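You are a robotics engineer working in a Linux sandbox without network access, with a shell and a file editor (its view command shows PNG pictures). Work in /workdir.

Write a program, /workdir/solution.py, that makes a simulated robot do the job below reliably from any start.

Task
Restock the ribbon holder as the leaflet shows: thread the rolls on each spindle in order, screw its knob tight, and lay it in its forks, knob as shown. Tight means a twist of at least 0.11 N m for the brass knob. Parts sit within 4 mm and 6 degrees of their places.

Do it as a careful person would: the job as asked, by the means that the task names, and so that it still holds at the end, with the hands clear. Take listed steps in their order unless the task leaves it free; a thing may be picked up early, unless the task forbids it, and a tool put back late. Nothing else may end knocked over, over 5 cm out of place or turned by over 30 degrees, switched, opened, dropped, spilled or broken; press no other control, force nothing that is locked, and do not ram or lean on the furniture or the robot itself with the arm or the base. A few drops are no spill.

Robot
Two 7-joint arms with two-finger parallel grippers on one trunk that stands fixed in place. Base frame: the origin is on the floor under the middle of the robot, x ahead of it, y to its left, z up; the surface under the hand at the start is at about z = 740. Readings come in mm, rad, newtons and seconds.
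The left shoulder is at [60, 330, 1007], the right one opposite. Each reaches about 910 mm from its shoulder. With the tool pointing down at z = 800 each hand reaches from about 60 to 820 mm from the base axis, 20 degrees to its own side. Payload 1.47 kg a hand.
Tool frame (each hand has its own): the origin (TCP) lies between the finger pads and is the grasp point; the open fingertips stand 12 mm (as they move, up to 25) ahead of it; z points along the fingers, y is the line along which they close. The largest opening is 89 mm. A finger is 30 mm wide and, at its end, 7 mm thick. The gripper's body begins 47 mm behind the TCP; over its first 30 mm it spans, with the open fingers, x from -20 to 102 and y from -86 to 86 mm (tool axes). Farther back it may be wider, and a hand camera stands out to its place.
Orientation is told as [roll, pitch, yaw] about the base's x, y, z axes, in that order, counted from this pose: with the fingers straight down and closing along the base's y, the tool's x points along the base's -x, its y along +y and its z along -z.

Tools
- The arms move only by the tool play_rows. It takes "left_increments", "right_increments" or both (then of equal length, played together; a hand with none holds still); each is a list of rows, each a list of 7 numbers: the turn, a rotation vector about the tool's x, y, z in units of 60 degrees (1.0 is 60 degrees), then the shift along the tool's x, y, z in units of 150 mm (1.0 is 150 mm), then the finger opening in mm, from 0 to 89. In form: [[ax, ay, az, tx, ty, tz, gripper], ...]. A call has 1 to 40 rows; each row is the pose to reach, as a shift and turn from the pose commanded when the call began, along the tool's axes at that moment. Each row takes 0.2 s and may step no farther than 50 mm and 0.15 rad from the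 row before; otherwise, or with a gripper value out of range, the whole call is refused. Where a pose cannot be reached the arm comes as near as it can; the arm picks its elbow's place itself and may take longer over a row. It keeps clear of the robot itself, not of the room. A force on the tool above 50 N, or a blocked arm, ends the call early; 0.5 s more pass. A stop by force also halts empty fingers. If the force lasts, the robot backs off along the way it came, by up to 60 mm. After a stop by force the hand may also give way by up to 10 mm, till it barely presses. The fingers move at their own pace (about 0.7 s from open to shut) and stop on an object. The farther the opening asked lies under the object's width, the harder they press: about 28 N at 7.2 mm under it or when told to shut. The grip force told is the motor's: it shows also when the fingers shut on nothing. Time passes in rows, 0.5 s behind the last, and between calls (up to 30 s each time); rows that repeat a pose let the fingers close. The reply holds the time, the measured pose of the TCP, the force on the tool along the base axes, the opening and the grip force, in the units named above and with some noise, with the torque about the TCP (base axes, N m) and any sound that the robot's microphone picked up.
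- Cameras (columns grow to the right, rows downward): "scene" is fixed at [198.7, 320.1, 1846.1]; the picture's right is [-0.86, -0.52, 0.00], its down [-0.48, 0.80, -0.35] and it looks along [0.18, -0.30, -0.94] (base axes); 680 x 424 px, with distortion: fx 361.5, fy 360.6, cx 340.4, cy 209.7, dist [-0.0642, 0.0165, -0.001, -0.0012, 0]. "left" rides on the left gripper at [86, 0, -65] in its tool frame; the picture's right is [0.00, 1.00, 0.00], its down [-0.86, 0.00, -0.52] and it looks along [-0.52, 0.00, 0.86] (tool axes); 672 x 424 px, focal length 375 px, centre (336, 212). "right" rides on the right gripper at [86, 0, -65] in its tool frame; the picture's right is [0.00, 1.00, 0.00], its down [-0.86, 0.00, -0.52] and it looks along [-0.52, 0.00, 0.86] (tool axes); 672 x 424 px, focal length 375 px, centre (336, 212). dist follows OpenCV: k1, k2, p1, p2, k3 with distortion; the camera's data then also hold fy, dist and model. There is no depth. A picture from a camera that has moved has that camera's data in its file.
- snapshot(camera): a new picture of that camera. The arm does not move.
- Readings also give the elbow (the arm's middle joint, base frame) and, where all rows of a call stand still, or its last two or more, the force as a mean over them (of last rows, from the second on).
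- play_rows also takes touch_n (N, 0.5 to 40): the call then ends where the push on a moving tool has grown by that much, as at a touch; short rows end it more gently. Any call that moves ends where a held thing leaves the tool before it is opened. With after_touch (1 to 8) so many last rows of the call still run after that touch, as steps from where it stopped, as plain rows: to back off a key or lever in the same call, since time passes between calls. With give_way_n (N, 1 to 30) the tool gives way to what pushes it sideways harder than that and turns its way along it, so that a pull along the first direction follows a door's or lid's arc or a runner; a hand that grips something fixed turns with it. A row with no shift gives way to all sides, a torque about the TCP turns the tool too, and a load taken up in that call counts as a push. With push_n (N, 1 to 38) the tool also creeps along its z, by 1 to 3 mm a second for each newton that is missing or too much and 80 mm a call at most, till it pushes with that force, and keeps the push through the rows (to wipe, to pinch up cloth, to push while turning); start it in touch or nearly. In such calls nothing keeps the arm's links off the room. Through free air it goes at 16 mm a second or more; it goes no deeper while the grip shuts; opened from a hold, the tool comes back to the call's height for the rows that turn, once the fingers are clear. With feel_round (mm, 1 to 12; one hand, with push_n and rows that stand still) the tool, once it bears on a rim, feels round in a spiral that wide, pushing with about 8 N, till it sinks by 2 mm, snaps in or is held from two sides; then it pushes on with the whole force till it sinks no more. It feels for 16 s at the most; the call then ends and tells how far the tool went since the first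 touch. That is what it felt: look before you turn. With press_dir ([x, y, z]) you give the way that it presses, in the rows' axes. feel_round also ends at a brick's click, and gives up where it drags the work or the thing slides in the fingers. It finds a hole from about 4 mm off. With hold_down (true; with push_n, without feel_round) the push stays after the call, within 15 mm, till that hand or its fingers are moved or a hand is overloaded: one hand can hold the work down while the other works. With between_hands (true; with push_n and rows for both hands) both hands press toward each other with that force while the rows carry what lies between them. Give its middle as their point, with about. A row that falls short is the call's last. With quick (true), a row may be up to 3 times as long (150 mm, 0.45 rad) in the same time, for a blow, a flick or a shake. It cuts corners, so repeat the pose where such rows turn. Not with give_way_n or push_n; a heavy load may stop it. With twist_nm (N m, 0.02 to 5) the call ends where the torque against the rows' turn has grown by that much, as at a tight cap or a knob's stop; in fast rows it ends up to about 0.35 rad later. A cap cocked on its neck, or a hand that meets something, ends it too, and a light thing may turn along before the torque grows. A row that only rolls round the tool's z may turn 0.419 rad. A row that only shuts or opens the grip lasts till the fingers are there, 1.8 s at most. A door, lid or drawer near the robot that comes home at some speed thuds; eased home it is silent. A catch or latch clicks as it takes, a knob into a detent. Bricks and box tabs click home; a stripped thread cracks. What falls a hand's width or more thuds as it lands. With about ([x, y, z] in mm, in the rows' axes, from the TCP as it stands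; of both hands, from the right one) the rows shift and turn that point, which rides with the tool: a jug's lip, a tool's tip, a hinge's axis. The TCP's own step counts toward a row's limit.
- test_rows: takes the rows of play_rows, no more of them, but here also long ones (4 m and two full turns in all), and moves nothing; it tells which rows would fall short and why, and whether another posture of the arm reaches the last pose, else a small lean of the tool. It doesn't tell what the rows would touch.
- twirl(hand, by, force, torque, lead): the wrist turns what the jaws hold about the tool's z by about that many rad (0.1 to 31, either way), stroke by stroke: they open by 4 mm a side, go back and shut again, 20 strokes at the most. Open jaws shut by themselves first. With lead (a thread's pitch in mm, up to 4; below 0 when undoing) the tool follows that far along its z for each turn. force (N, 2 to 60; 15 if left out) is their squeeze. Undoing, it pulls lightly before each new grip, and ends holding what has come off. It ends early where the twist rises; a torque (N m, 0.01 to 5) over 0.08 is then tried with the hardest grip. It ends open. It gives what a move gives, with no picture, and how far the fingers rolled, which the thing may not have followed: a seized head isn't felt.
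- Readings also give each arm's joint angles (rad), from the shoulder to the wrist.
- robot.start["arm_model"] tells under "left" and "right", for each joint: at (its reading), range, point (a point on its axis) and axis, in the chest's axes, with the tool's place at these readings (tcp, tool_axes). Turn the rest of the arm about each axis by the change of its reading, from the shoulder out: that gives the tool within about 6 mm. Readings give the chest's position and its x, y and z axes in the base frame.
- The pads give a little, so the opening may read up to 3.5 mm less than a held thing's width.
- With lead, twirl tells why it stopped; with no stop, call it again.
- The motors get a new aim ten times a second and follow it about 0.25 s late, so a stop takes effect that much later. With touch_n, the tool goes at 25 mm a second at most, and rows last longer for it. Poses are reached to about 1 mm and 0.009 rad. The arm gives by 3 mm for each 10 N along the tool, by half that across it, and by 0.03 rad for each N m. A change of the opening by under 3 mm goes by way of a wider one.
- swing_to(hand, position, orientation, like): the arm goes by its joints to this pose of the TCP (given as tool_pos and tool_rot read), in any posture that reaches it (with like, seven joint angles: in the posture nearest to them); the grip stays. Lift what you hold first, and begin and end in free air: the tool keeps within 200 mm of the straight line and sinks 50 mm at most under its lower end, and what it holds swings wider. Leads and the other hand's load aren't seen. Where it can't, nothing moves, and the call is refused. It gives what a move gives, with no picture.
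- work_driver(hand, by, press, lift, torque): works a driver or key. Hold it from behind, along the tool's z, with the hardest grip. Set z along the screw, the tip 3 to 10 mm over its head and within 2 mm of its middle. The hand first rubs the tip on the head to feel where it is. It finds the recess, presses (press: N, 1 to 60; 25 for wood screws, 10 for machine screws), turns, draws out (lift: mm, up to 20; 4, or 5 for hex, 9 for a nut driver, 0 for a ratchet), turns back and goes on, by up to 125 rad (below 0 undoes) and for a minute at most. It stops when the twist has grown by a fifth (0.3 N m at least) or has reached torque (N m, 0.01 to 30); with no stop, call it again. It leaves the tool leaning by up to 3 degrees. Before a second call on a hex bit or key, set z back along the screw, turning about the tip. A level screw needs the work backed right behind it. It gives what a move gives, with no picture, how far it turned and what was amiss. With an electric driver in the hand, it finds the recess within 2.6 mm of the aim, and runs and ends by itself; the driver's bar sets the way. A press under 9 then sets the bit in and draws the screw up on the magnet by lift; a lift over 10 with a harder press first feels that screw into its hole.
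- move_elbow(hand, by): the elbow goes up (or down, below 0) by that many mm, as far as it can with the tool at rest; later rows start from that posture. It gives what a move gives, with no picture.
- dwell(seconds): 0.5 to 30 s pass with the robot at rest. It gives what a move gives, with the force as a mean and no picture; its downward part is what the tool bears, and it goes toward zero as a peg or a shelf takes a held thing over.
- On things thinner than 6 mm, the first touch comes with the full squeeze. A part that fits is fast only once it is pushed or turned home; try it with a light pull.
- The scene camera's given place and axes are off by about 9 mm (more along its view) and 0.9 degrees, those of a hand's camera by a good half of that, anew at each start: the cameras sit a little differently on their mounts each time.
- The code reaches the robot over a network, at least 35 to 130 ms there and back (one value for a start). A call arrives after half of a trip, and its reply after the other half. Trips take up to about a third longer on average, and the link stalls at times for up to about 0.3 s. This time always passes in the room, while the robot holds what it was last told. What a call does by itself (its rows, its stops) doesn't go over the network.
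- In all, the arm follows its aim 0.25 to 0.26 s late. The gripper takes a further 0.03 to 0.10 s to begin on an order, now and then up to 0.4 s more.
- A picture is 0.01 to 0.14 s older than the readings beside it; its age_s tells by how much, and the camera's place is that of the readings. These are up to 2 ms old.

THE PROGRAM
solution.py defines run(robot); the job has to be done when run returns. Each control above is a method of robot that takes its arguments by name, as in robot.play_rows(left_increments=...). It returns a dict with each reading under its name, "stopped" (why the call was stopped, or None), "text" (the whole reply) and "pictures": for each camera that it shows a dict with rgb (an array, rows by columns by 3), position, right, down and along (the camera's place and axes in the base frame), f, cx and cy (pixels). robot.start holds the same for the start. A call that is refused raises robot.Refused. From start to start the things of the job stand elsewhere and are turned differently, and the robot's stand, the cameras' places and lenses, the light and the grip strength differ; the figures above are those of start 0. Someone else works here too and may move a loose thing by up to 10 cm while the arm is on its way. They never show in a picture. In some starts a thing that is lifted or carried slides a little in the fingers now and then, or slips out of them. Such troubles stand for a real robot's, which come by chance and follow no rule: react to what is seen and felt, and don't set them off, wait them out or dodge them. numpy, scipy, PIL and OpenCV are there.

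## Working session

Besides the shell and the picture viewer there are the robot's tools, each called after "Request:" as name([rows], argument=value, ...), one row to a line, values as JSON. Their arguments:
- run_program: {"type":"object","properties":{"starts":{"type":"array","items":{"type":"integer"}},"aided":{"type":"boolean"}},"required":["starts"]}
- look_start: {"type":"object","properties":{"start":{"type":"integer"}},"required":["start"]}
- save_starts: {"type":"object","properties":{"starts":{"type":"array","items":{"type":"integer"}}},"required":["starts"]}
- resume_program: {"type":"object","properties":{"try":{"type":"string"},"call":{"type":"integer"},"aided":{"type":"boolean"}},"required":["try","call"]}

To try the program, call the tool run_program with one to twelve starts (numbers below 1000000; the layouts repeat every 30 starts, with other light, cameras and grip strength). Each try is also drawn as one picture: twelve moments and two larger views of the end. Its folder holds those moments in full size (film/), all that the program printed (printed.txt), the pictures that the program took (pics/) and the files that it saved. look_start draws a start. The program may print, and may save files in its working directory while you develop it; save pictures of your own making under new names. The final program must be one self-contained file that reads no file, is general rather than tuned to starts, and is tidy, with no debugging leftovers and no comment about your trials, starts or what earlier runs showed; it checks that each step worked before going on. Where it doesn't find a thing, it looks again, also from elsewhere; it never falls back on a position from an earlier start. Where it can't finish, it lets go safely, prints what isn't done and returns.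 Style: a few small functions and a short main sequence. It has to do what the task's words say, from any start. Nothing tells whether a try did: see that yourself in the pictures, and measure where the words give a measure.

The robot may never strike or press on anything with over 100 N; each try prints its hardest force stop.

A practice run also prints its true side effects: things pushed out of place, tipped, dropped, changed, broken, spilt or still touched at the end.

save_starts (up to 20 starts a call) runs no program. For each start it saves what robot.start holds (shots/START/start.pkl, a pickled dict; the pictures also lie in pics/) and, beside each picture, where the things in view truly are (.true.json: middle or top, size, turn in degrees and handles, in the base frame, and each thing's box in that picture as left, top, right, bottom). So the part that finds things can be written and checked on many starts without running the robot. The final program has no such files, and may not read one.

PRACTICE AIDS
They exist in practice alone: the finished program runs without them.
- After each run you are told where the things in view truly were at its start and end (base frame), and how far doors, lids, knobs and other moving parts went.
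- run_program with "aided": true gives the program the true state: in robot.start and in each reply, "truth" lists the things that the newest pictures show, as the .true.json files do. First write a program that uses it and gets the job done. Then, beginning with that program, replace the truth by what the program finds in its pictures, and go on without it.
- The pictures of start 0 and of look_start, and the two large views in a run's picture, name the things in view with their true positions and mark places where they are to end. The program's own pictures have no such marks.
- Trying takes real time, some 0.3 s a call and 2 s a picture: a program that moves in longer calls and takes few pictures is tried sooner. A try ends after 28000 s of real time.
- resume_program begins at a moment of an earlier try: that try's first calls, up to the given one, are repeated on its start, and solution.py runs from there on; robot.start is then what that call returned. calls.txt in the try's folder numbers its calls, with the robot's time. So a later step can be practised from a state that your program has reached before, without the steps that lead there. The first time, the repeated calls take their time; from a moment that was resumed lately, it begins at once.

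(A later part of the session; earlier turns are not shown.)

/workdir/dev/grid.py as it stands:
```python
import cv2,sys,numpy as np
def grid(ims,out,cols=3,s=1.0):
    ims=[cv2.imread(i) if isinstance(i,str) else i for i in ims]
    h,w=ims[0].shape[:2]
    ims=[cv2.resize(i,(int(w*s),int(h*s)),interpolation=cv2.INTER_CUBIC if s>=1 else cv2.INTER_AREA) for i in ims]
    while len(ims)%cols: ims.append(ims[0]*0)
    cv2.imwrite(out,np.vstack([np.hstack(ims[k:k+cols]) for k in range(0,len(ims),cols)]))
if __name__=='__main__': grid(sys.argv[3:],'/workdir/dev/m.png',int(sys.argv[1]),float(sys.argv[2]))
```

```bash
cd /workdir; cat src/d_bench.py src/e_cell.py src/f_plan.py
```

```text
# ---------------------------------------------------------------- the bench
# Its frame lies on the table under the middle of the socket block, with x toward the holder.

BLOCK, PLATE = [(-32, -95, 0), (32, 95, 16)], [(75, -114, 0), (224, 114, 8)]
SOCKET_Y, SOCKET_FLOOR = 55, 4
FRONT_FORKS, BACK_FORKS = (110, 0, 56.5), (190, 0, 96.5)
FORK_Y, FORK_PLAY = 84, 4  # a spindle in its forks can slide this far either way
FORKS_MIDDLE = 100.25  # measured along a spindle, from its hex head
FIXTURES = np.array([BLOCK, PLATE, [(-9, -113, 0), (9, 113, 5)], [(141, -137, 0), (159, 137, 5)]]
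                    + [[(x - 17, y - 3, 0), (x + 17, y + 3, z + 17)]
                       for x, _, z in (FRONT_FORKS, BACK_FORKS) for y in (-FORK_Y, FORK_Y)], float)
FRONT_EDGE, BACK_STRIP, HALF_WIDTH = -160, 385, 590
OFF_TABLE = np.array([[(FRONT_EDGE - 120, y, 0), (FRONT_EDGE, y + 200, 0)] for y in range(-700, 700, 200)], float)
LEAFLET = filled((0, -215, 0), (0, 215, 280), 16) @ turn(Y, 12).T


def plate_edges(low, high):
    """A plate's outline but for its screw tabs: upper edges where the side faces away, lower ones elsewhere."""
    middle, half, rows = np.add(low, high) * [0.5, 0.5, 0], np.subtract(high, low) / 2, []
    for across, along in (X, Y), (Y, X):
        for offset in np.arange(3 - half @ along, half @ along - 2, 6):
            if across is X or abs(offset) > 18:
                rows += [[*middle + sign * across * half + offset * along + z * Z, *sign * across, facing]
                         for sign in (-1, 1) for z, facing in ((high[2], -1), (0, 1))]
    return np.array(rows)


def match(image, grid, boxes):
    """The score and frame at which boxes, turned by up to 30 degrees, best stand out in a top view."""
    fits = []
    for yaw in range(-30, 31, 3):
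        points = (top_view((0, 0), (280, 280), 0, 4) @ turn(Z, yaw))[:, :, None, :2]
        out = np.maximum(boxes[:, 0, :2] - points, points - boxes[:, 1, :2]).max(-1).min(-1)
        inside, around = out < 0, abs(out - 14) < 10
        score = cv2.filter2D(image, -1, inside / inside.sum() - around / around.sum(), borderType=cv2.BORDER_REPLICATE)
        fits.append((score.max(), frame(grid[np.unravel_index(score.argmax(), score.shape)], turn(Z, yaw))))
    return max(fits, key=lambda fit: fit[0])


def spot_bench(view):
    """The bench's rough frame, from the dark pattern that block and holder make."""
    grid = top_view((600, 50), (400, 500), TABLE, 4)
    dark = darkness(view.sample(grid + 10 * Z))
    score, pose = match(np.nan_to_num(dark - np.nanmedian(dark)), grid, FIXTURES[:2])
    if score < 0.25:
        raise Mishap("the holder isn't in view")
    return pose


def fit_bench(views, rough):
    edges = np.r_[plate_edges(*BLOCK), plate_edges(*PLATE)]
    fits = [trace(views, shifted(rough, offset), edges, darkness, (9, 9, 0, 0, 0, 0.1), (14, 6, 2, 1))
            for offset in [0 * X, *circle(15, 0, 6)]]
    pose, share = max(fits, key=lambda fit: fit[1])
    if share < 0.5:
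        raise Mishap("the holder's outline isn't clear")
    return pose


def table_colours(view):
    return view.sample(place(view.arm.bench, top_view((50, 0), (200, 560), 0, 10))).reshape(-1, 3)


def find_leaflet(views, bench):
    """The frame of the leaflet's lower edge, from the patch of table that no picture shows."""
    local = top_view((360, 0), (200, 400), 0, 4)
    offs = np.array([norm(tint(view.sample(place(bench, local))) - view.arm.table_tint, axis=-1) for view in views])
    hidden = np.nan_to_num(np.clip(np.fmin.reduce(offs) / 0.05 - 1.2, 0, 1), nan=0.5)
    hidden[(local[..., 0] < PLATE[1][0] + 4) & (abs(local[..., 1]) < PLATE[1][1] + 4)] = 0.3
    return bench @ match(hidden, local, np.array([[(0, -210), (70, 210)]]))[1]


# ---------------------------------------------------------------- what is where

TRUNK = np.vstack([circle(60, z, 24) for z in range(740, 1000, 20)] + [filled((50, -200, 950), (50, 200, 1060), 25)])
# Viewpoints for the left arm, mirrored for the right: the bench's x and y, distance and heading.
SURVEY = [(60, 290, 500, 60), (20, 170, 320, 85), (80, 110, 330, 0), (20, 170, 320, -85), (60, 230, 500, -70)]
SWEEP = [(x, y, 380, heading) for x, heading in ((-70, 20), (200, -20)) for y in (60, 260, 460)]


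class Cell:
    """The arms, the parts, and what else stands on the table."""

    def __init__(self, robot):
        self.arms = [Arm(robot, "left"), Arm(robot, "right")]
        self.parts = [Part(name) for name in [*RIBBONS, "knob", "knob", "spindle", "spindle"]]
        self.bench = self.leaflet = self.spots = None
        self.fixed, self.backdrop, self.surveys = TRUNK, [], 0

    def furnish(self, bench, leaflet):
        self.bench, self.leaflet = bench, leaflet
        back = filled((BACK_STRIP, -HALF_WIDTH, 0), (BACK_STRIP, HALF_WIDTH, 150), 25)
        self.fixed = np.vstack([TRUNK, place(leaflet, LEAFLET), place(bench, back)]
                               + [place(bench, filled(*box)) for box in FIXTURES])
        self.backdrop = [*place(bench, corners(np.r_[FIXTURES, OFF_TABLE])), place(leaflet, LEAFLET),
                         place(leaflet, filled((0, -215, 0), (160, 215, 0), 99))]
        spots = place(bench, filled((FRONT_EDGE, -HALF_WIDTH, 0), (BACK_STRIP, HALF_WIDTH, 0), 5)[::2])
        ahead, aside, _ = place(inv(leaflet), spots).T
        self.spots = spots[(ahead < 0) | (abs(aside) > 215)]

    def solids(self, *but):
        left_out = [*but, *(arm.load for arm in self.arms)]
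        return [solid for part in self.parts if not (part.lost or part in left_out) for solid in part.solids()]

    def obstacles(self, *but):
        return np.vstack([self.fixed, *self.solids(*but)])

    def loose(self, name):
        return [part for part in self.parts if part.name == name and part.loose]

    def nearest(self, name, point):
        return min(self.loose(name), key=lambda part: np.inf if part.pose is None else norm(part.middle - point))

    def arm_for(self, point):
        return min(self.arms, key=lambda arm: norm(arm.shoulder - point) + 60 * arm.parked)


def viewpoint(arm, target, distance, heading):
    """A pose whose camera looks down at the target, leaning only as far as the arm's reach needs."""
    side = unit(np.cross(target - arm.shoulder, Z))
    for lean in range(0, 60, 4):
        axes = turn(side, lean) @ tool(heading, 31)
        pose = frame(target - axes @ (CAMERA + distance * ALONG), axes)
        back = -axes @ ALONG
        pose = shifted(pose, back * max(0, CLEAR_Z - pose[2, 3]) / back[2])
        if arm.stretch(pose) < 600:
            break
    return pose


def look_from(cell, arm, pose):
    travel(cell, arm, arm.within_reach(pose))
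    return arm.look()


def look_at(cell, arm, target, distance, heading):
    return look_from(cell, arm, viewpoint(arm, target, distance, heading))


def look_round(cell, point, distance, offsets=((-30, -50, 0), (-30, 50, 0))):
    """Pictures of a point of the bench from several sides."""
    arm = cell.arm_for(place(cell.bench, point))
    return [look_at(cell, arm, place(arm.bench, point) + offset, distance, 0) for offset in offsets]


def tour(cell, arm, bench, stops):
    return [look_at(cell, arm, place(bench, [x, arm.sign * y, 20]), distance, arm.sign * heading)
            for x, y, distance, heading in stops]


def survey(cell):
    """Calibrates each camera and finds the bench, the leaflet and the parts; a repeat looks from more places."""
    arm, stops = cell.arms[cell.surveys % 2], SURVEY + SWEEP * (cell.surveys > 0)
    cell.surveys += 1
    rough = spot_bench(look_at(cell, arm, np.array([600, 100 * arm.sign, TABLE + 10]), 560, 0))
    views = []
    for arm in cell.arms[::-1] if arm.side == "right" else cell.arms:
        own = tour(cell, arm, rough, stops)
        note_rolls(cell, calibrate(arm, own, place(rough, [80, 0, 0])[:2], (270, 540)))
        arm.bench = fit_bench(own, rough)
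        arm.table_tint = np.nanmedian(tint(np.vstack([table_colours(view) for view in own])), 0)
        views += own
    if norm(difference(cell.arms[0].bench, cell.arms[1].bench)[:3]) > 5:
        raise Mishap("the cameras disagree on the holder's place")
    cell.furnish(cell.arms[0].bench, find_leaflet(views, cell.arms[0].bench))
    for part in cell.parts:
        if part.lost:
            locate(cell, part, views, cell.spots)


def note_rolls(cell, poses):
    for part in cell.parts:
        if part.loose and part.name in poses:
            part.pose, part.lost, part.dropped = poses[part.name], False, False


def locate(cell, part, views, spots):
    """Finds a part near these spots of the table in new pictures, or marks it lost."""
    part.lost = True
    if part.kind == "roll":
        low, high = spots.min(0)[:2], spots.max(0)[:2]
        for view in views:
            note_rolls(cell, find_rolls(view, (low + high) / 2, (high - low) / 2 + 15))
    if part.lost and (part.kind != "roll" or part.dropped):
        pose = (find_assembly(views, part, spots) if part.kind == "assembly"
                else find_part(views, part, cell.backdrop + cell.solids(), spots))
        if pose is not None:
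            part.pose, part.lost = pose, False
    return not part.lost


def near(cell, part, radius):
    return cell.spots[norm((cell.spots - part.middle)[:, :2], axis=1) < radius]


def seek(cell, part):
    """Looks for a lost part round its last place, then all over the table."""
    if part.pose is not None:
        target = near(cell, part, 300)[norm(near(cell, part, 300) - part.middle, axis=1).argmin()]
        arm = cell.arm_for(target)
        views = [look_at(cell, arm, target + [x, y, 0], 380, 0) for x, y in ((-70, 0), (40, 90), (40, -90))]
        if locate(cell, part, views, near(cell, part, 250)):
            return
    part.dropped = True
    if not locate(cell, part, sum((tour(cell, arm, cell.bench, SWEEP) for arm in cell.arms), []), cell.spots):
        raise Unfinished(f"the {part.name} is nowhere to be seen")


# ---------------------------------------------------------------- planning

CLEAR_Z = 985  # at this height the fingers pass over a standing spindle
# For each kind of part: the height on it of the fingers' lowest corner, how far the fingertips reach
# past its axis, and the tilts of the hand, best first, with which it can be put in place.
GRIPS = {"roll": (3, 12, (35, 45, 25, 55, 70, 85)), "knob": (18, 8, (0,)), "spindle": (120, 6, (0, 12)),
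         "assembly": (83, 16, (80, 90, 72))}
# For a part that has fallen or stands badly: the tilts with which it is set upright, those with which it is
# turned round as it lies, and how far the grip may be moved along a long part and back from it.
UPRIGHT_TILTS = (35, 0, 50, 20, 65, 80, 90)
TURNING_TILTS = (-120, -110, -90, 90, 75, -75, 105, 60, -60, 120)
NUDGES = {"spindle": [(0, 0), (-40, 2), (-80, 2)], "assembly": [(along, 8) for along in (0, -20, 20, -40, 40)]}


def grip_pose(part, tilt):
    """The tool's pose in the frame of the part that it holds."""
    low, past, _ = GRIPS[part.kind]
    axes, sine = tool(0, tilt), np.sin(np.radians(tilt))
    z = low + 15 * abs(sine) if abs(tilt) <= 90 or part.kind in NUDGES else part.height - 2 - 15 * abs(sine)
    return frame([past * sine, 0, z] - axes[:, 2] * finger_reach(part.width), axes)


def opening_for(part):
    return (56 if part.standing else 36) if part.name == "spindle" else part.width + 16


def clearance(pose, boxes, obstacles):
    local = (obstacles - pose[:3, 3]) @ pose[:3, :3]
    local = local[np.all((local > boxes.min((0, 1)) - 30) & (local < boxes.max((0, 1)) + 30), 1), None]
    outside = np.maximum(np.maximum(boxes[:, 0] - local, local - boxes[:, 1]), 0)
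    return norm(outside, axis=-1).min(initial=30)


def room_at(arm, pose, boxes, obstacles):
    """The least distance from hand or wrist to an obstacle."""
    tall = obstacles[obstacles[:, 2] > arm.wrists(pose)[:, 2].min() - WRIST_RADIUS - 30, None]
    return min(clearance(pose, boxes, obstacles), norm(tall - arm.wrists(pose), axis=-1).min(initial=99) - WRIST_RADIUS)


def cost(arm, pose, lift, boxes, obstacles):
    """How awkward it is to bring the hand down from this lift to a pose; infinite if it can't be done."""
    stretches = [arm.stretch(shifted(pose, z * Z)) for z in (0, lift)]
    _, bearing, _, _, _, roll = arm.polar(pose)
    if max(stretches) > MOST_STRETCH or min(stretches) < 260 or abs(roll) > 150:
        return np.inf
    room = room_at(arm, pose, boxes, obstacles)
    if room < 2 or place(pose, corners(boxes))[..., 2].min() < TABLE + 1:
        return np.inf
    swing = norm(difference(arm.pose, pose)[3:])
    return ((max(max(stretches) - 560, 0) / 35) ** 2 + (max(360 - min(stretches), 0) / 50) ** 2
            + (12 / room) ** 2 + (roll / 100) ** 4 + (max(-arm.sign * bearing, 0) / 52) ** 8 + 0.1 * swing)


def best_spin(arm, part, pose, grip, lift, obstacles, step=10):
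    """The cost and tool pose of the best way round to hold a part that has this pose."""
    boxes = gripper_boxes(opening_for(part))
    options = [spun(pose, spin) @ grip for spin in range(0, 360, step)]
    return min(((cost(arm, option, lift, boxes, obstacles), option) for option in options), key=lambda pair: pair[0])


def open_grips(cell, part, start, tilts):
    """The grips with these tilts, nudged or not, by which a hand can get at a part that has this pose."""
    body, own, others = gripper_boxes(opening_for(part))[4:], np.vstack(part.solids(frame())), cell.obstacles(part)
    grips = [frame(along * Z) @ grip_pose(part, tilt) @ frame(-back * Z)
             for along, back in NUDGES.get(part.kind, [(0, 0)]) for tilt in tilts]
    return [grip for grip in grips if clearance(grip, body, own) > 3
            and any(best_spin(arm, part, start, grip, 25, others)[0] < np.inf for arm in cell.arms)]


def plan_grasp(cell, part, start, goal, grips=None):
    """The arm, grip and tool pose with which a part is best taken from a pose to a goal, or None."""
    here, there, plans = cell.obstacles(part), cell.obstacles(part, *goal.beside), []
    for arm in cell.arms:
        for rank, grip in enumerate([grip_pose(part, tilt) for tilt in GRIPS[part.kind][2]] if grips is None else grips):
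            pick, pose = best_spin(arm, part, start, grip, 25, here)
            put = best_spin(arm, part, cell.bench @ goal.pose, grip, goal.lift, there)[0] if pick < np.inf else np.inf
            if put < np.inf:
                plans.append((pick + put + 0.6 * rank + 1.2 * arm.parked + 3 * arm.balks, arm, grip, pose))
    return min(plans, key=lambda plan: plan[0])[1:] if plans else None


class Goal:
    """A part's pose in the bench frame, the lift from which it is lowered there, and the parts that it joins."""

    def __init__(self, pose, lift=25, beside=()):
        self.pose, self.lift, self.beside = pose, lift, beside


def free_places(cell, part, toward):
    """Goals on bare table, the nearest to a point first."""
    spots = filled((FRONT_EDGE + 55, -400, 0), (200, 400, 0), 50)[::2]
    obstacles = place(inv(cell.bench), cell.obstacles(part))[:, :2]
    free = [spot for spot in spots if norm(obstacles - spot[:2], axis=1).min() > 50]
    return [Goal(frame(spot)) for spot in sorted(free, key=lambda spot: norm(place(cell.bench, spot) - toward))]


def side_places(cell, part, toward):
    """Goals on bare table for a part on its side."""
    obstacles = place(inv(cell.bench), cell.obstacles(part))[:, None, :2]
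    for spot in free_places(cell, part, toward)[::2]:
        for yaw in 0, 90, -90, 180, 45, -45:
            pose = shifted(spun(spot.pose, yaw) @ part.rests()[1], 7 * Z)
            axis = place(pose, np.outer(np.linspace(0, part.height, 7), Z))[:, :2]
            if norm(obstacles - axis, axis=-1).min() > 40 and axis[:, 0].min() > FRONT_EDGE + 20:
                yield Goal(pose)


def plan_upright(cell, part, start, spots):
    """A grasp by which a part is set upright at one of these spots, with that spot; None if there is none."""
    grips = open_grips(cell, part, start, UPRIGHT_TILTS)
    for spot in spots if grips else []:
        plan = plan_grasp(cell, part, start, spot, grips)
        if plan:
            return *plan, spot
    return None


def plan_fetch(cell, part, goal):
    """A grasp that leads to the goal, or else one that leads to a better place on the table, with that place:
    upright if that can be done, else on its side."""
    direct = plan_grasp(cell, part, part.pose, goal)
    if direct:
        return *direct, None
    middle = [400, cell.bench[1, 3] / 2, TABLE]
    spots = [spot for spot in free_places(cell, part, middle)[:20] if plan_grasp(cell, part, cell.bench @ spot.pose, goal)]
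    upright_plan = plan_upright(cell, part, part.pose, spots)
    if upright_plan:
        return upright_plan
    grips = [] if part.standing else open_grips(cell, part, part.pose, TURNING_TILTS)
    for aside in side_places(cell, part, middle) if grips else []:
        plan = plan_grasp(cell, part, part.pose, aside, grips)
        if plan and plan_upright(cell, part, shifted(cell.bench @ aside.pose, -7 * Z), spots):
            return *plan, aside
    part.lost = True
    raise Mishap(f"no hand can get at the {part.name}")


def plan_direct(cell, part, start, goal):
    """The arm and grip for a part that isn't set down on the way."""
    plan = plan_grasp(cell, part, start, goal)
    if not plan and part.kind == "assembly":
        plan = plan_grasp(cell, part, start, goal, open_grips(cell, part, start, TURNING_TILTS[2:]))
    if not plan:
        raise Unfinished(f"no hand can get at the {part.name}")
    return plan[:2]


def travel(cell, arm, goal):
    """Takes the hand to a pose, once the other arm is out of the way."""
    for other in cell.arms:
        if other is not arm and not other.parked:
            steer(cell, other, frame([230, other.sign * 640, 1100], tool(other.sign * 50, 0)))
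            other.parked = True
    arm.parked = False
    steer(cell, arm, goal)


def steer(cell, arm, goal):
    if arm.askew and not arm.load and norm((goal - arm.pose)[:3, 3]) > 130:
        straighten(cell, arm)
    if not fly(cell, arm, goal):
        arm.balks += 1
        straighten(cell, arm)
        raise Mishap(f"the {arm.side} hand did not get where it was sent")


def straighten(cell, arm):
    """Raises the hand into free air and swings the joints to their plain posture, with the elbow on top."""
    ready = arm.unpolar(400, -15 * arm.sign, 170, 0, 0, 0)
    fly(cell, arm, ready)
    if arm.pose[2, 3] > ready[2, 3] - 60:
        arm.swing(ready, [0.26, -0.3, 0, 1.6, 0, 1.7, 0])


def fly(cell, arm, goal):
    """Takes the hand up, over everything and down to a pose; tells whether it got there."""
    boxes, obstacles = gripper_boxes(max(arm.gap, 0 if arm.load else arm.opening)), cell.obstacles()
    if arm.load:
        boxes = np.r_[boxes, [(solid.min(0), solid.max(0)) for solid in arm.load.solids(arm.in_hand)]]
    routes = []
    for z in max(arm.pose[2, 3], goal[2, 3]) + np.arange(0, 270, 25):
        up, over = arm.within_reach(raised(arm.pose, z)), arm.within_reach(raised(goal, z))
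        across = [arm.within_reach(pose) for pose in arm.arc(up, over, 36)]
        routes.append((min(room_at(arm, pose, boxes, obstacles) for pose in across), up, across))
        if routes[-1][0] > 24:
            break
    _, up, across = max(routes, key=lambda route: route[0])
    poses = [arm.pose]
    for pose in [up, *across, goal, goal]:
        poses += line(poses[-1], pose)
    return arm.play(poses[1:]) and norm(difference(arm.pose, goal) * [1, 1, 1, 100, 100, 100]) < 12
```

```bash
cd /workdir; cat src/g_hand.py src/h_job.py
```

```text
# ---------------------------------------------------------------- picking up and putting down

def approach(arm, part, pose):
    """The pose from which the hand closes in on a grasp."""
    if part.kind == "assembly":
        return pose @ frame(-55 * Z)
    return arm.within_reach(shifted(pose, (85 if part.kind == "spindle" else 55) * Z))


def close_looks(arm, part, pose):
    """The poses over a grasp from which the camera sees the part well, if there are any."""
    if part.standing and part.kind == "roll" and pose[2, 2] < -0.5:
        return [approach(arm, part, pose)]
    if part.standing and pose[2, 2] < -0.97:
        return [shifted(raised(pose, CLEAR_Z), aside * pose[:3, 1]) for aside in (-45, 45)]
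    return []


def confirm(cell, arm, part, pose):
    """Looks at a part from over its grasp, or else from farther off; tells whether it is still where it was."""
    middle, axis, arm.opening = part.middle, part.pose[:3, 2], opening_for(part)
    farther = [viewpoint(arm, middle * [1, 1, 0] + [-40, aside, TABLE], 300, 0) for aside in (-55, 55)]
    for stops in close_looks(arm, part, pose), farther:
        views = [look_from(cell, arm, stop) for stop in stops]
        if views and locate(cell, part, views, near(cell, part, 130)):
            break
    else:
        return False
    if part.kind == "spindle" and part.standing:
        guesses = [spun(part.pose, yaw) for yaw in range(0, 60, 10)]
        part.pose = best_trace(views, "spindle", guesses, (9, 9, 0, 0, 0, 0.3))[0]
    return norm(part.middle - middle) < 15 and part.pose[:3, 2] @ axis > 0.95


def reach_for(cell, arm, part, grip):
    """Brings the open fingers round a part, feeling the way in; returns the grasp and the pose before it."""
    price, pose = best_spin(arm, part, part.pose, grip, 25, cell.obstacles(part))
    if price == np.inf:
        raise Mishap(f"there is no room round the {part.name}")
    arm.opening, start = opening_for(part), approach(arm, part, pose)
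    travel(cell, arm, start)
    if arm.flipped:
        straighten(cell, arm)
        travel(cell, arm, start)
    part.lost = True
    if not arm.move(pose, 10, touch_n=5):
        arm.move(start, 15)
        raise Mishap(f"the fingers met something over the {part.name}")
    return pose, start


def take(cell, arm, part, grip):
    """Grasps a part and lifts it a little."""
    pose, start = reach_for(cell, arm, part, grip)
    if part.kind == "knob" and part.standing:
        centre, share = trace([arm.look()], pose @ inv(grip), *outline("knob"), FLAT)
        pose = centre @ grip if share > 0.4 else pose
    arm.settle(pose, tolerance=0.6 if part.kind == "knob" else 1.5)
    arm.grip(0)
    if not -5 < arm.gap - part.width < 2:
        arm.grip(opening_for(part))
        arm.move(start, 15)
        raise Mishap(f"the fingers did not close on the {part.name}")
    arm.load, arm.in_hand = part, inv(arm.pose) @ (part.pose if part.kind == "spindle" else pose @ inv(grip))
    if part.kind == "spindle" and part.standing:
        head, share = trace([arm.look()], part.pose, *outline("spindle"), FLAT)
        arm.in_hand = inv(arm.pose) @ (head if share > 0.4 else part.pose)
    arm.move(shifted(arm.pose, 25 * Z), 8)


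def check_hold(arm, slack):
    """Measures in a picture how the part sits in the fingers."""
    held = arm.pose @ arm.in_hand
    guesses = [held @ frame(slide * Z) for slide in ((0, -3, 3, -6, -9, -12) if slack[2] else [0])]
    pose, share = best_trace([arm.look()], arm.load.name, guesses, slack)
    if share < 0.35:
        raise Mishap(f"the {arm.load.name} has shifted in the fingers")
    arm.in_hand = inv(arm.pose) @ pose


def aim(cell, arm, goal, step=10):
    """The tool pose that best brings the held part to a goal."""
    price, pose = best_spin(arm, arm.load, arm.bench @ goal.pose, inv(arm.in_hand), goal.lift,
                            cell.obstacles(*goal.beside), step)
    if price == np.inf:
        raise Mishap(f"the {arm.load.name} can't be put in place as it is held")
    return pose


def release(arm, rise):
    part, arm.load = arm.load, None
    part.pose, part.lost = arm.pose @ arm.in_hand, False
    arm.grip(opening_for(part) - 2)
    arm.move(arm.within_reach(shifted(arm.pose, rise * Z)), 25)


def put_down(cell, arm, goal):
    pose, part = aim(cell, arm, goal), arm.load
    travel(cell, arm, shifted(pose, goal.lift * Z))
    arm.move(shifted(pose, -2 * Z), 3, touch_n=3)
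    release(arm, 70)
    part.pose, part.dropped = arm.bench @ goal.pose, not part.standing


def fetch(cell, part, goal):
    """Brings a part into a hand, held so that it can be put at the goal; returns that arm."""
    for _ in range(6):
        if part.lost:
            seek(cell, part)
        arm, grip, pose, stopover = plan_fetch(cell, part, goal)
        if confirm(cell, arm, part, pose):
            take(cell, arm, part, grip)
            if not stopover:
                return arm
            put_down(cell, arm, stopover)
    raise Mishap(f"the {part.name} could not be picked up")


def free_hands(cell):
    """Puts down what a hand still holds, upright or else on its side, and opens empty fingers."""
    for arm in cell.arms:
        for places in free_places, side_places:
            for goal in places(cell, arm.load, arm.pose[:3, 3]) if arm.load else []:
                if best_spin(arm, arm.load, arm.bench @ goal.pose, inv(arm.in_hand), goal.lift, cell.obstacles())[0] < np.inf:
                    put_down(cell, arm, goal)
                    break
        if not arm.load and arm.opening == 0:
            arm.grip(max(arm.gap + 10, 44))


def let_go(cell):
    """Leaves both hands empty and raised, as far as that can be done."""
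    try:
        free_hands(cell)
    except Mishap as mishap:
        print("While letting go:", mishap)
    for arm in cell.arms:
        if not arm.load:
            arm.move(arm.within_reach(raised(arm.pose, CLEAR_Z)), 25)


def achieve(cell, step, *arguments):
    """Repeats a step that checks its own work until it has worked."""
    for arm in cell.arms:
        arm.balks = 0
    for attempt in range(5):
        try:
            if attempt:
                free_hands(cell)
            return step(cell, *arguments)
        except (Mishap, cell.arms[0].robot.Refused) as mishap:
            print(f"{step.__name__}: {mishap}")
    raise Unfinished(f"{step.__name__} failed again and again")


# ---------------------------------------------------------------- the job

class Stack:
    """One spindle's share of the job: its rolls, its socket and its forks, and the parts joined so far."""

    def __init__(self, names, socket_y, forks):
        self.names, self.socket, self.forks = list(names), np.array([0, socket_y, SOCKET_FLOOR]), np.array(forks)
        self.in_forks = Goal(frame(self.forks + FORKS_MIDDLE * Y, turn(X, 90)), 30)
        self.parts, self.whole, self.turned = [], None, 0

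    def at(self, z):
        return frame(self.socket + z * Z)

    @property
    def top(self):
        return COLLAR + sum(part.height for part in self.parts if part.kind == "roll")

    def add(self, cell, part, z):
        part.pose, part.lost, part.loose = cell.bench @ self.at(z), False, False
        self.parts.append(part)


def stands_in(cell, stack):
    """Whether two pictures show a spindle's stud upright over this socket."""
    tip = stack.socket + TIP * Z
    return all(stud_contrast(view, place(view.arm.bench, tip)) > 0.2 for view in look_round(cell, tip, 190))


def check_socket(cell, stack):
    """Notes a spindle that is seated already, in place of the one that the survey found least clearly,
    or one that has been knocked out."""
    standing = stands_in(cell, stack)
    if standing and not stack.parts:
        stack.add(cell, cell.loose("spindle")[-1], 0)
    elif stack.parts and not standing:
        spindle = stack.parts.pop()
        spindle.loose = spindle.lost = spindle.dropped = True


def has_roll(view, stack, name):
    """Whether a picture from above shows this roll on the parts joined so far."""
    face = place(view.arm.bench @ stack.at(stack.top + height(name)), circle(19, 0))
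    return shows(view, face, name, stack.parts[-1].name)


def has_knob(cell, stack):
    """Whether two pictures show a knob on the stud."""
    head = stack.socket + np.vstack([circle(radius, SHOULDER + 30) for radius in (6, 10, 14)])
    return all(shows(view, place(view.arm.bench, head), "knob", stack.names[-1])
               for view in look_round(cell, head[0], 220))


def set_aside(cell, part):
    """Moves a part to bare table, well away from the sockets."""
    places = [goal for goal in free_places(cell, part, part.middle) if norm(goal.pose[:2, 3] / [95, 190]) > 1]
    goal = next((goal for goal in places if plan_grasp(cell, part, part.pose, goal)), None)
    if goal:
        put_down(cell, fetch(cell, part, goal), goal)


def insert_hex(arm, socket):
    """Feels for the socket's rim, dips one flat of the hex in, slides it to the wall, rights it and lowers it;
    tells whether it sank."""
    lead = max((socket[:3, :3] @ turn(Z, a) @ X for a in range(30, 390, 60)), key=lambda flat: flat @ arm.pose[:3, 1])
    rim = socket[:3, 3] + (BLOCK[1][2] - SOCKET_FLOOR) * Z

    def held(ahead, z, lean):
        tilt = turn(np.cross(Z, lead), lean)
        return frame(rim + lead * (20 + ahead) + z * Z - tilt @ lead * 20, tilt @ socket[:3, :3]) @ inv(arm.in_hand)

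    arm.move(shifted(arm.pose, 12 * lead))
    arm.move(held(12, -4, 0), 2.5, touch_n=2)
    arm.in_hand = arm.in_hand @ frame((rim - place(arm.pose, arm.in_hand[:3, 3])) * Z)
    arm.play(line(arm.pose, held(12, 10, 0)) + line(held(12, 10, 0), held(-5, 8, 11), 10))
    arm.settle(held(-5, 8, 11), arm.in_hand[:3, 3], 1)
    arm.move(held(-5, -6, 11), 1.5, touch_n=2)
    z = (place(arm.pose @ arm.in_hand, socket[:3, :3].T @ lead * 20) - rim)[2]
    arm.play([held(ahead, z, 11) for ahead in np.linspace(-3.5, 2, 5)]
             + [held(2, z, lean) for lean in np.linspace(11, 0, 9)] + [held(2, z - 1.5, 0), held(0, z - 2, 0)])
    arm.move(held(0, -15, 0), 2, touch_n=4)
    return (arm.pose @ arm.in_hand - socket)[2, 3] < 7


def seat_spindle(cell, stack):
    spindle, goal = cell.nearest("spindle", place(cell.bench, stack.socket)), Goal(stack.at(0), 42)
    if spindle.lost and stands_in(cell, stack):
        return stack.add(cell, spindle, 0)
    arm = fetch(cell, spindle, goal)
    pose = aim(cell, arm, goal, 60)
    travel(cell, arm, shifted(pose, goal.lift * Z))
    if not insert_hex(arm, pose @ arm.in_hand):
        arm.move(shifted(pose, goal.lift * Z), 10)
        raise Mishap("the hex head did not sink into its socket")
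    release(arm, 95)
    if not stands_in(cell, stack):
        spindle.lost = spindle.dropped = True
        raise Mishap("the spindle does not stand in its socket")
    stack.add(cell, spindle, 0)


def slide_on(cell, arm, stack, goal):
    """Lowers the held roll along the spindle as far as the hand has room; tells whether it went on."""
    hover = shifted(aim(cell, arm, goal), goal.lift * Z)
    shaft, boxes = np.vstack(stack.parts[0].solids()), gripper_boxes(opening_for(arm.load))[4:]
    depths = [d for d in np.linspace(0, goal.lift, 20) if clearance(shifted(hover, -d * Z), boxes, shaft) > 6]
    depth = max(depths, default=0)
    for offset in [np.zeros(3), *circle(2, 0, 4)]:
        arm.move(shifted(hover, offset))
        arm.settle(shifted(hover, offset), arm.in_hand[:3, 3], 0.8)
        arm.move(shifted(hover, offset - depth * Z), 5, touch_n=4)
        if place(inv(arm.bench @ stack.at(SHOULDER)) @ arm.pose, arm.in_hand[:3, 3])[2] < -8:
            return True
    arm.move(hover)
    return False


def thread_roll(cell, stack, name):
    roll, low = cell.loose(name)[0], max(stack.top + 1, TIP - 100)
    if roll.dropped and any(has_roll(view, stack, name) for view in look_round(cell, stack.socket + TIP * Z, 190)):
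        return stack.add(cell, roll, stack.top)
    goal = Goal(stack.at(low), TIP + 10 - low, stack.parts)
    arm = fetch(cell, roll, goal)
    travel(cell, arm, shifted(aim(cell, arm, goal), goal.lift * Z))
    check_hold(arm, (9, 9, 3, 0, 0, 0))
    if not slide_on(cell, arm, stack, goal):
        raise Mishap(f"the {name} roll does not go on the spindle")
    release(arm, CLEAR_Z - arm.pose[2, 3])
    if not has_roll(arm.look(), stack, name):
        roll.lost = roll.dropped = True
        raise Mishap(f"the {name} roll is not on the spindle")
    stack.add(cell, roll, stack.top)


def set_on_stud(arm, pose):
    """Feels for the stud's top with the knob's flange, then lowers the knob's hole on it; tells whether it sank."""
    def touch(offset):
        arm.move(shifted(arm.pose, max(pose[2, 3] + 8 - arm.pose[2, 3], 0) * Z))
        arm.move(shifted(pose, offset + 8 * Z))
        arm.settle(shifted(pose, offset + 8 * Z), arm.in_hand[:3, 3], 0.4)
        arm.move(shifted(arm.pose, -12 * Z), 1, touch_n=2.5)
        return arm.pose[2, 3]
    top = touch(8 * pose[:3, 1])
    return any(touch(offset) < top - 1.6 for offset in [np.zeros(3), *circle(1.5, 0, 6), *circle(3, 0, 8)])


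def put_knob_on(cell, stack, knob):
    """Sets a knob on the stud; returns the arm that holds it there."""
    goal = Goal(stack.at(TIP - 3), 12, stack.parts)
    arm = fetch(cell, knob, goal)
    travel(cell, arm, arm.within_reach(shifted(aim(cell, arm, goal), 55 * Z)))
    check_hold(arm, FLAT)
    pose = aim(cell, arm, goal)
    if not set_on_stud(arm, pose):
        arm.move(shifted(pose, 20 * Z))
        raise Mishap("the knob does not go on the stud")
    arm.load = None
    return arm


def reach_knob(cell, stack, knob):
    """Brings open fingers round a knob that is on the stud already; returns that arm."""
    goal = Goal(stack.at(SHOULDER + 3), 12, stack.parts)
    arm, grip = plan_direct(cell, knob, cell.bench @ goal.pose, goal)
    pose = best_spin(arm, knob, arm.bench @ goal.pose, grip, goal.lift, cell.obstacles(*stack.parts))[1]
    arm.opening, arm.in_hand = opening_for(knob), inv(grip)
    travel(cell, arm, approach(arm, knob, pose))
    if not arm.move(pose, 10, touch_n=4):
        raise Mishap("the fingers met something over the knob")
    arm.settle(pose)
    return arm


def screw_knob(cell, stack):
    knob = cell.nearest("knob", place(cell.bench, stack.socket + TIP * Z))
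    arm = (reach_knob if knob.dropped and has_knob(cell, stack) else put_knob_on)(cell, stack, knob)
    for _ in range(4):
        reply = arm.robot.twirl(hand=arm.side, by=25, lead=1.25, torque=0.16)
        arm.read(reply)
        stack.turned += reply["fingers rolled"]
        if arm.stopped:
            break
    knob.pose, knob.dropped = arm.pose @ arm.in_hand, True
    tight = "torque asked for" in str(arm.stopped) and stack.turned > 25  # a cocked knob jams in its first turns
    arm.grip(50)
    arm.move(arm.within_reach(shifted(arm.pose, 50 * Z)), 25)
    if not tight:
        raise Mishap("the knob did not come tight")
    stack.add(cell, knob, SHOULDER)
    stack.whole = Assembly(stack.parts[1:-1], cell.bench @ stack.at(0))
    cell.parts = [part for part in cell.parts if part not in stack.parts] + [stack.whole]


def lower_into_forks(arm, pose, lift):
    """Lowers the held spindle until it is borne; tells whether that is at the bottom of the forks."""
    for along in 0, 5, -5, 10, -10:
        hover = shifted(pose, lift * Z + along * (pose @ arm.in_hand)[:3, 2])
        arm.move(hover)
        arm.settle(hover, tolerance=0.8)
        arm.move(shifted(hover, -(lift + 10) * Z), 2, touch_n=6)
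        if arm.pose[2, 3] < pose[2, 3] + 8:
            return True
    arm.move(hover)
    return False


def centre_in_forks(arm, whole):
    """Slides the held spindle until it bears on the knob's fork, lets go, and pushes it back to the middle
    by its last roll, which also packs the rolls against the collar."""
    axis = (arm.pose @ arm.in_hand)[:3, 2]
    if arm.move(shifted(arm.pose, 24 * axis), 2, touch_n=8):
        raise Mishap("the spindle does not bear on its fork")
    release(arm, 0)
    pose = shifted(arm.pose, axis * ((place(whole.pose, (SHOULDER - 15) * Z) - arm.pose[:3, 3]) @ axis))
    if not arm.move(pose, 10, touch_n=4) or norm((arm.pose - pose)[:3, 3]) > 6:
        raise Mishap("the fingers did not get to the last roll")
    arm.settle(pose, tolerance=0.8)
    arm.grip(whole.width - 4)
    pose = shifted(arm.pose, -(whole.play + FORK_PLAY) * axis)
    arm.move(shifted(pose, 1.5 * axis), 1.5)
    arm.settle(pose, tolerance=0.6)
    arm.grip(whole.width + 14)


def lies_in_forks(cell, stack, slack):
    """Whether pictures show the full spindle at its place, within this slack along it; notes where it is."""
    views = look_round(cell, stack.forks, 300, (0 * X, -120 * X))
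    wanted, whole = views[0].arm.bench @ stack.in_forks.pose, stack.whole
    if locate(cell, whole, views, near(cell, whole, 120)):
        ends = np.outer([COLLAR, SHOULDER], Z)
        off = place(whole.pose, ends) - place(wanted, ends)
        return np.all((off > [-7, -slack, -22]) & (off < [7, slack, 9]))
    return False


def lay_spindle(cell, stack):
    whole, goal = stack.whole, stack.in_forks
    if whole.lost and has_knob(cell, stack):
        whole.pose, whole.lost = cell.bench @ stack.at(0), False
    if whole.lost:
        seek(cell, whole)
    arm, grip = plan_direct(cell, whole, whole.pose, goal)
    whole.pose = arm.bench @ inv(cell.bench) @ whole.pose
    take(cell, arm, whole, grip)
    if whole.standing:  # lifted by a roll, the spindle sinks until its knob bears on the rolls
        arm.in_hand = arm.in_hand @ frame(-whole.play * Z)
    travel(cell, arm, shifted(aim(cell, arm, goal, 5), goal.lift * Z))
    if 0 < place(arm.in_hand, SHOULDER * Z)[0] < 80:  # the knob is in the camera's view
        check_hold(arm, (2, 2, 9, 0, 0, 0))
    if not lower_into_forks(arm, aim(cell, arm, goal, 5), goal.lift):
        raise Mishap("the spindle does not sink into its forks")
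    centre_in_forks(arm, whole)
    arm.move(arm.pose @ frame(-70 * Z), 25)
    if not lies_in_forks(cell, stack, 8):
        raise Mishap("the spindle does not lie in its forks")
    whole.loose = False


def check_forks(cell, stack):
    """Lays a spindle anew if it has been knocked from its place."""
    if not lies_in_forks(cell, stack, 3):
        stack.whole.loose = True
        lay_spindle(cell, stack)


def plan_stacks(cell):
    """The two stacks, each at the socket on the side where its rolls lie."""
    narrow, wide = (np.mean([part.middle[1] for part in cell.parts if part.name in names and not part.lost])
                    for names in (NARROW, WIDE))
    side = SOCKET_Y if narrow > wide else -SOCKET_Y
    return [Stack(NARROW, side, FRONT_FORKS), Stack(WIDE, -side, BACK_FORKS)]


def restock(cell):
    achieve(cell, survey)
    stacks = plan_stacks(cell)
    for stack in stacks:
        achieve(cell, check_socket, stack)
    for part in cell.parts:
        if part.lost:
            achieve(cell, seek, part)
    for knob in cell.loose("knob"):
        if any(norm(knob.pose[:3, 3] - place(cell.bench, stack.socket)) < 90 for stack in stacks):
            achieve(cell, set_aside, knob)
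    for stack in stacks:
        if not stack.parts:
            achieve(cell, seat_spindle, stack)
    for stack in stacks:
        achieve(cell, check_socket, stack)
        if not stack.parts:
            achieve(cell, seat_spindle, stack)
        for name in stack.names:
            achieve(cell, thread_roll, stack, name)
        achieve(cell, screw_knob, stack)
        achieve(cell, lay_spindle, stack)
    if stacks[1].whole.dropped:
        achieve(cell, check_forks, stacks[0])


def run(robot):
    cell = Cell(robot)
    try:
        restock(cell)
    except Unfinished as reason:
        print(f"Stopped: {reason}. Not in place:", ", ".join(part.name for part in cell.parts if part.loose))
        let_go(cell)
```

```bash
cd /workdir; ls runs | tail -30; cat dev/lib.py; cat dev/wrap.py; cat dev/lg.sh; cat dev/w6.py
```

```text
028_start117
028_start118
028_start119
028_start120
028_start121
028_start122
028_start123
029_start111
029_start115
029_start117
029_start118
029_start122
030_start111
030_start117
030_start94
031_start111
032_start115
032_start202
032_start205
032_start207
032_start210
032_start94
033_start207
033_start211
033_start212
033_start213
033_start216
033_start218
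033_start219
033_start226
import pickle,sys,glob,types,json,os,numpy as np,cv2,warnings
warnings.filterwarnings('ignore')
np.set_printoptions(suppress=True,linewidth=220,precision=1)
sys.path.insert(0,'/workdir/dev')
def source(): return ''.join(open(f).read() for f in sorted(glob.glob('/workdir/src/*.py')))
open('/tmp/all_src.py','w').write(source()); exec(compile(source(),'/tmp/all_src.py','exec'),globals())
from grid import grid as montage
def views_of(run):
    S=pickle.load(open(f'/workdir/runs/{run}/shots.pkl','rb')); arms={s:types.SimpleNamespace(side=s,mount=np.zeros(6)) for s in('left','right')}; V=[]
    for s in S:
        a=arms[s['cam']]; a.pose=s['pose']; a.gap=s['gap']; V.append(View(s['pic'],a)); V[-1].truth=s.get('truth')
    return V,arms
RUNS=sorted(os.path.basename(f) for f in glob.glob('/workdir/runs/016_*'))
NAMES='red orange yellow green blue purple white pink teal black gold brown'.split()
def ordered(start):
    "all things in their true order (merge of partial lists)"
    L=[json.load(open(f'/workdir/shots/{start%30}/pics/000_{c}.true.json'))['things'] for c in ('scene','left','right')]
    for f in glob.glob(f'/workdir/runs/01[56]_start*/shots.pkl'):
        if int(f.split('start')[1].split('/')[0])%30==start%30:
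            for s in pickle.load(open(f,'rb')):
                T=s['truth']
                if isinstance(T,dict): T=sum([v['things'] if isinstance(v,dict) else v for v in T.values() if isinstance(v,(list,dict))],[])
                L.append(T)
    return max(L,key=len)
def calibrated(run):
    V,arms=views_of(run)
    for s,m in pickle.load(open('/workdir/dev/cal.pkl','rb'))[run].items(): arms[s].mount=m
    return V,arms
def crop(v,c,mm=35,size=220,pts=(),img=None):
    uv=v.project(np.array(c,float)); r=mm*v.f/np.linalg.norm(v.pose[:3,3]-c); k=size/2/r
    if not(0<uv[0]<672 and 0<uv[1]<424): return None
    M=np.array([[k,0,size/2-k*uv[0]],[0,k,size/2-k*uv[1]]])
    im=cv2.warpAffine(np.nan_to_num(v.image[:,:,::-1] if img is None else img,nan=128).clip(0,255).astype(np.uint8),M,(size,size),flags=cv2.INTER_CUBIC)
    if im.ndim==2: im=cv2.cvtColor(im,cv2.COLOR_GRAY2BGR)
    for P,col in pts:
        for q in v.project(P): cv2.circle(im,tuple(int(round(x)) for x in M@[*q,1]),1,col,-1)
    return im
def records(run):
    out=[]; f=open(glob.glob(f'/workdir/runs/{run}*/rec.pkl')[0],'rb')
    while True:
        try: name,kw,rep=pickle.load(f)
        except Exception: return out
        out.append((name,kw,rep))
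def decoded(rep):
    rep=dict(rep)
    if rep.get('pictures'): rep['pictures']={c:{**p,'rgb':cv2.imdecode(p['rgb'],1)} for c,p in rep['pictures'].items()}
    return rep
class Rec:
    "views of a recorded run, calibrated by its own survey"
    def __init__(s,run):
        s.R=records(run); s.dir=os.path.dirname(glob.glob(f'/workdir/runs/{run}*/rec.pkl')[0]); s.cell=Cell(types.SimpleNamespace(start=s.R[0][2])); s.arms={a.side:a for a in s.cell.arms}
        s.log=open(s.dir+'/log.txt').read().split('\n'); s.who={int(l.split()[0]):l.split()[2] for l in s.log if ' snapshot ' in l}
        f=s.dir+'/cal.pkl'
        if not os.path.exists(f):
            V=[s.view(n) for n,w in s.who.items() if 'survey' in w][:11]; B=spot_bench(V[0]); c={}
            for k,a in s.arms.items():
                v=[x for x in V[1:] if x.arm is a]; calibrate(a,v,place(B,[80,0,0])[:2],(270,540)); a.bench=fit_bench(v,B)
                c[k]=(a.mount,a.bench,np.nanmedian(tint(np.vstack([table_colours(x) for x in v])),0))
            pickle.dump(c,open(f,'wb'))
        for k,(m,b,t) in pickle.load(open(f,'rb')).items(): a=s.arms[k]; a.mount,a.bench,a.table_tint=m,b,t
    def view(s,n):
        cam=s.R[n][1]['camera']; a=s.arms[cam]
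        a.read(next(r for _,_,r in s.R[n::-1] if cam+'_tool_pos' in r and 'stopped' in r and r.get(cam+'_tool_pos') is not None))
        rep=decoded(s.R[n][2]); v=View(rep['pictures'][cam],a); v.tool=a.pose; v.gap=a.gap; v.n=n; v.raw=rep['pictures'][cam]['rgb']
        T=rep.get('truth') or []
        if isinstance(T,dict): T=sum([x['things'] if isinstance(x,dict) else x for x in T.values() if isinstance(x,(list,dict))],[])
        v.truth=T; return v
    def views(s,pat): 
        import re
        return [s.view(n) for n,w in s.who.items() if re.search(pat,w)]
def label(im,t): cv2.putText(im,str(t),(3,14),0,.45,(0,0,0),3); cv2.putText(im,str(t),(3,14),0,.45,(0,255,255),1); return im


# ======== dev wrapper
import pickle, time, traceback, sys as _sys
class _Rec:
    def __init__(s, robot):
        s.r, s.start, s.n = robot, robot.start, 0
        s.f, s.log, s.t = open('rec.pkl', 'wb'), open('log.txt', 'w'), robot.start['t']
        s.save('start', {}, robot.start)
    def save(s, name, kw, rep):
        rep = dict(rep)
        if rep.get('pictures'): rep['pictures'] = {c: {**p, 'rgb': cv2.imencode('.png', p['rgb'])[1]} for c, p in rep['pictures'].items()}
        pickle.dump((name, kw, rep), s.f); s.f.flush()
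    def say(s, *a): print(*a, file=s.log, flush=True)
    def __getattr__(s, name):
        if name == 'Refused': return s.r.Refused
        def call(**kw):
            s.n += 1
            if s.n > 900: raise RuntimeError('dev cap')
            who = '<'.join(f.name for f in traceback.extract_stack()[::-1] if f.name not in ('call', 'play', 'wrapped', 'achieve', '<genexpr>', '<listcomp>'))
            who = who.replace('<steer<travel', '').split('<restock')[0].split('<_run')[0].split('<run')[0]
            rep = getattr(s.r, name)(**kw); s.save(name, kw, rep); s.t = rep.get('t', s.t)
            h = kw.get('hand') or ('left' if 'left_increments' in kw else 'right' if 'right_increments' in kw else None)
            if h: s.say(s.n, f"t{rep['t']:.0f}", h[0], who, len(kw.get(h + '_increments', [])), rep[h + '_tool_pos'], 'F', rep[h + '_force'], 'gap', rep[h + '_finger_gap'], 'q', np.round(rep[h + '_joint angles'], 1).tolist(), 'ez', int(rep[h + '_elbow'][2]), (rep['stopped'] or '')[:150], *[l[:200] for l in rep['text'].split('\n') if l and not l.startswith(('t:', 'left_', 'right_', 'chest', 'left joints', 'right joints', 'stopped'))])
            else: s.say(s.n, name, who)
            return rep
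        return call
_run = run
def _spy(rec, name, show):
    f = globals()[name]
    def wrapped(*a, **k):
        out = f(*a, **k); msg = show(out, *a)
        if msg: rec.say('   ', name, msg)
        return out
    globals()[name] = wrapped
def _spies(rec):
    np.set_printoptions(suppress=True, precision=1, linewidth=200)
    _spy(rec, 'trace', lambda o, v, p, ol, f, sl, *a: None if _sys._getframe(2).f_code.co_name in ('find_rolls', '<genexpr>') else f"{(difference(p, o[0]) * [1, 1, 1, 57.3, 57.3, 57.3])} {o[1]:.2f} at {o[0][:3, 3]}")
    _spy(rec, 'stud_contrast', lambda o, *a: f"{o:.2f}")
    _spy(rec, 'best_trace', lambda o, v, n, g, sl: f"{n} {(difference(g[0], o[0]) * [1, 1, 1, 57.3, 57.3, 57.3])} {o[1]:.2f} at {o[0][:3, 3]}")
    _spy(rec, 'shows', lambda o, v, p, n, m: f"{n} {m} {o}")
    _spy(rec, 'locate', lambda o, c, p, *a: f"{p.name} {o} {None if p.pose is None else (p.middle, p.pose[:3, 2])}")
    _spy(rec, 'plan_fetch', lambda o, c, p, g: f"{p.name} {o[0].side} tilt {np.degrees(np.arccos(-o[1][2, 2])):.0f} polar {o[0].polar(o[2])} stretch {o[0].stretch(o[2]):.0f} stopover {o[3] and o[3].pose[:2, 3]}")
def run(robot):
    rec = _Rec(robot); _spies(rec)
    plain = print
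    globals()['print'] = lambda *a, **k: plain(*a, **k) if k else (plain(f'[{rec.n} t{rec.t:.0f}]', *a), rec.say('!!!', *a))
    try: _run(rec)
    except Exception: rec.say(traceback.format_exc()); plain(traceback.format_exc()[-500:])
    plain('end', rec.n, rec.t)
#!/bin/sh
# lg.sh run from to
awk -v a=$2 -v b=$3 '/^[0-9]+ /{n=$1} n>=a && n<=b' /workdir/runs/$1*/log.txt | sed 's/stopped in row \([0-9]*\) ([a-z]* hand): the force on the tool changed by.*/TOUCH row \1/; s/<fetch//; s/<travel//; s/, /,/g' | cut -c1-${4:-210}
from lib import *
import time
LAY=pickle.load(open('layouts.pkl','rb'))
def cell_of(k):
    st=pickle.load(open(f'/workdir/shots/{k}/start.pkl','rb')); cell=Cell(types.SimpleNamespace(start=st)); B,L=LAY[k]; cell.furnish(B,L); T=ordered(k)
    for a in cell.arms: a.bench=B
    for kind in('roll','knob','spindle'):
        for p,t in zip([p for p in cell.parts if p.kind==kind],[t for t in T if kind in t['name']]):
            p.pose=frame([*t['centre'][:2],740]); p.lost=False
            if t.get('tilt',0)>80: p.pose=frame([559,-107,740],turn(Z,-106))@p.rests()[1]
    return cell
def tilt_of(g): return round(np.degrees(np.arccos(-g[2,2])))
def tag(cell,part,goal,d=0):
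    if d>4: return "LOOP"
    try: arm,grip,pose,stop=plan_fetch(cell,part,goal)
    except (Unfinished,Mishap): return f'**{part.name}**'
    s=f"{arm.side[0]}{tilt_of(grip)}"; room=clearance(pose,gripper_boxes(opening_for(part)),cell.obstacles(part))
    if room<6: s+=f'({room:.0f})'
    if stop: part.pose=cell.bench@stop.pose; part.pose[2,3]-=7*(not part.standing); s+=">"+tag(cell,part,goal,d+1)
    return s
if __name__=='__main__':
  for k in map(int,sys.argv[1:]):
    t0=time.time(); cell=cell_of(k); o=[]
    stacks=[Stack(NARROW,55,FRONT_FORKS),Stack(WIDE,-55,BACK_FORKS)]
    near_=lambda n,s:min(cell.loose(n),key=lambda p:norm(p.middle-place(cell.bench,s.socket)))
    for s in stacks:
        p=near_('spindle',s)
        if norm((p.middle-place(cell.bench,s.socket))[:2])<5: s.add(cell,p,0)
    for knob in cell.loose('knob'):
        if any(norm(knob.pose[:3, 3] - place(cell.bench, stack.socket)) < 90 for stack in stacks):
            places = [goal for goal in free_places(cell, knob, knob.middle) if norm(goal.pose[:2, 3] / [95, 190]) > 1]
            goal = next((goal for goal in places if plan_grasp(cell, knob, knob.pose, goal)), None)
            o.append('A'+(tag(cell,knob,goal) if goal else '--'))
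            if goal: knob.pose=cell.bench@goal.pose
    for s in stacks:
        if not s.parts: p=near_('spindle',s); o.append('S'+tag(cell,p,Goal(s.at(0),35))); s.add(cell,p,0)
    for s in stacks:
        o.append('|')
        for n in s.names:
            r=cell.loose(n)[0]; low=max(s.top+1,TIP-100); o.append(tag(cell,r,Goal(s.at(low),TIP+10-low,s.parts))); s.add(cell,r,s.top)
        p=near_('knob',s); o.append('K'+tag(cell,p,Goal(s.at(TIP-3),12,s.parts))); s.add(cell,p,SHOULDER)
        w=Assembly(s.parts[1:-1],cell.bench@s.at(0)); cell.parts=[p for p in cell.parts if p not in s.parts]+[w]
        goal=Goal(frame(np.add(s.forks,FORKS_MIDDLE*Y),turn(X,90)),30); pl=plan_grasp(cell,w,w.pose,goal,GRIPS['assembly'][2])
        o.append('L'+(f'{pl[0].side[0]}{tilt_of(pl[1])}' if pl else '**')); w.pose=cell.bench@goal.pose
    print(k,cell.bench[:2,3].astype(int),*o,f'{time.time()-t0:.0f}s',flush=True)
```

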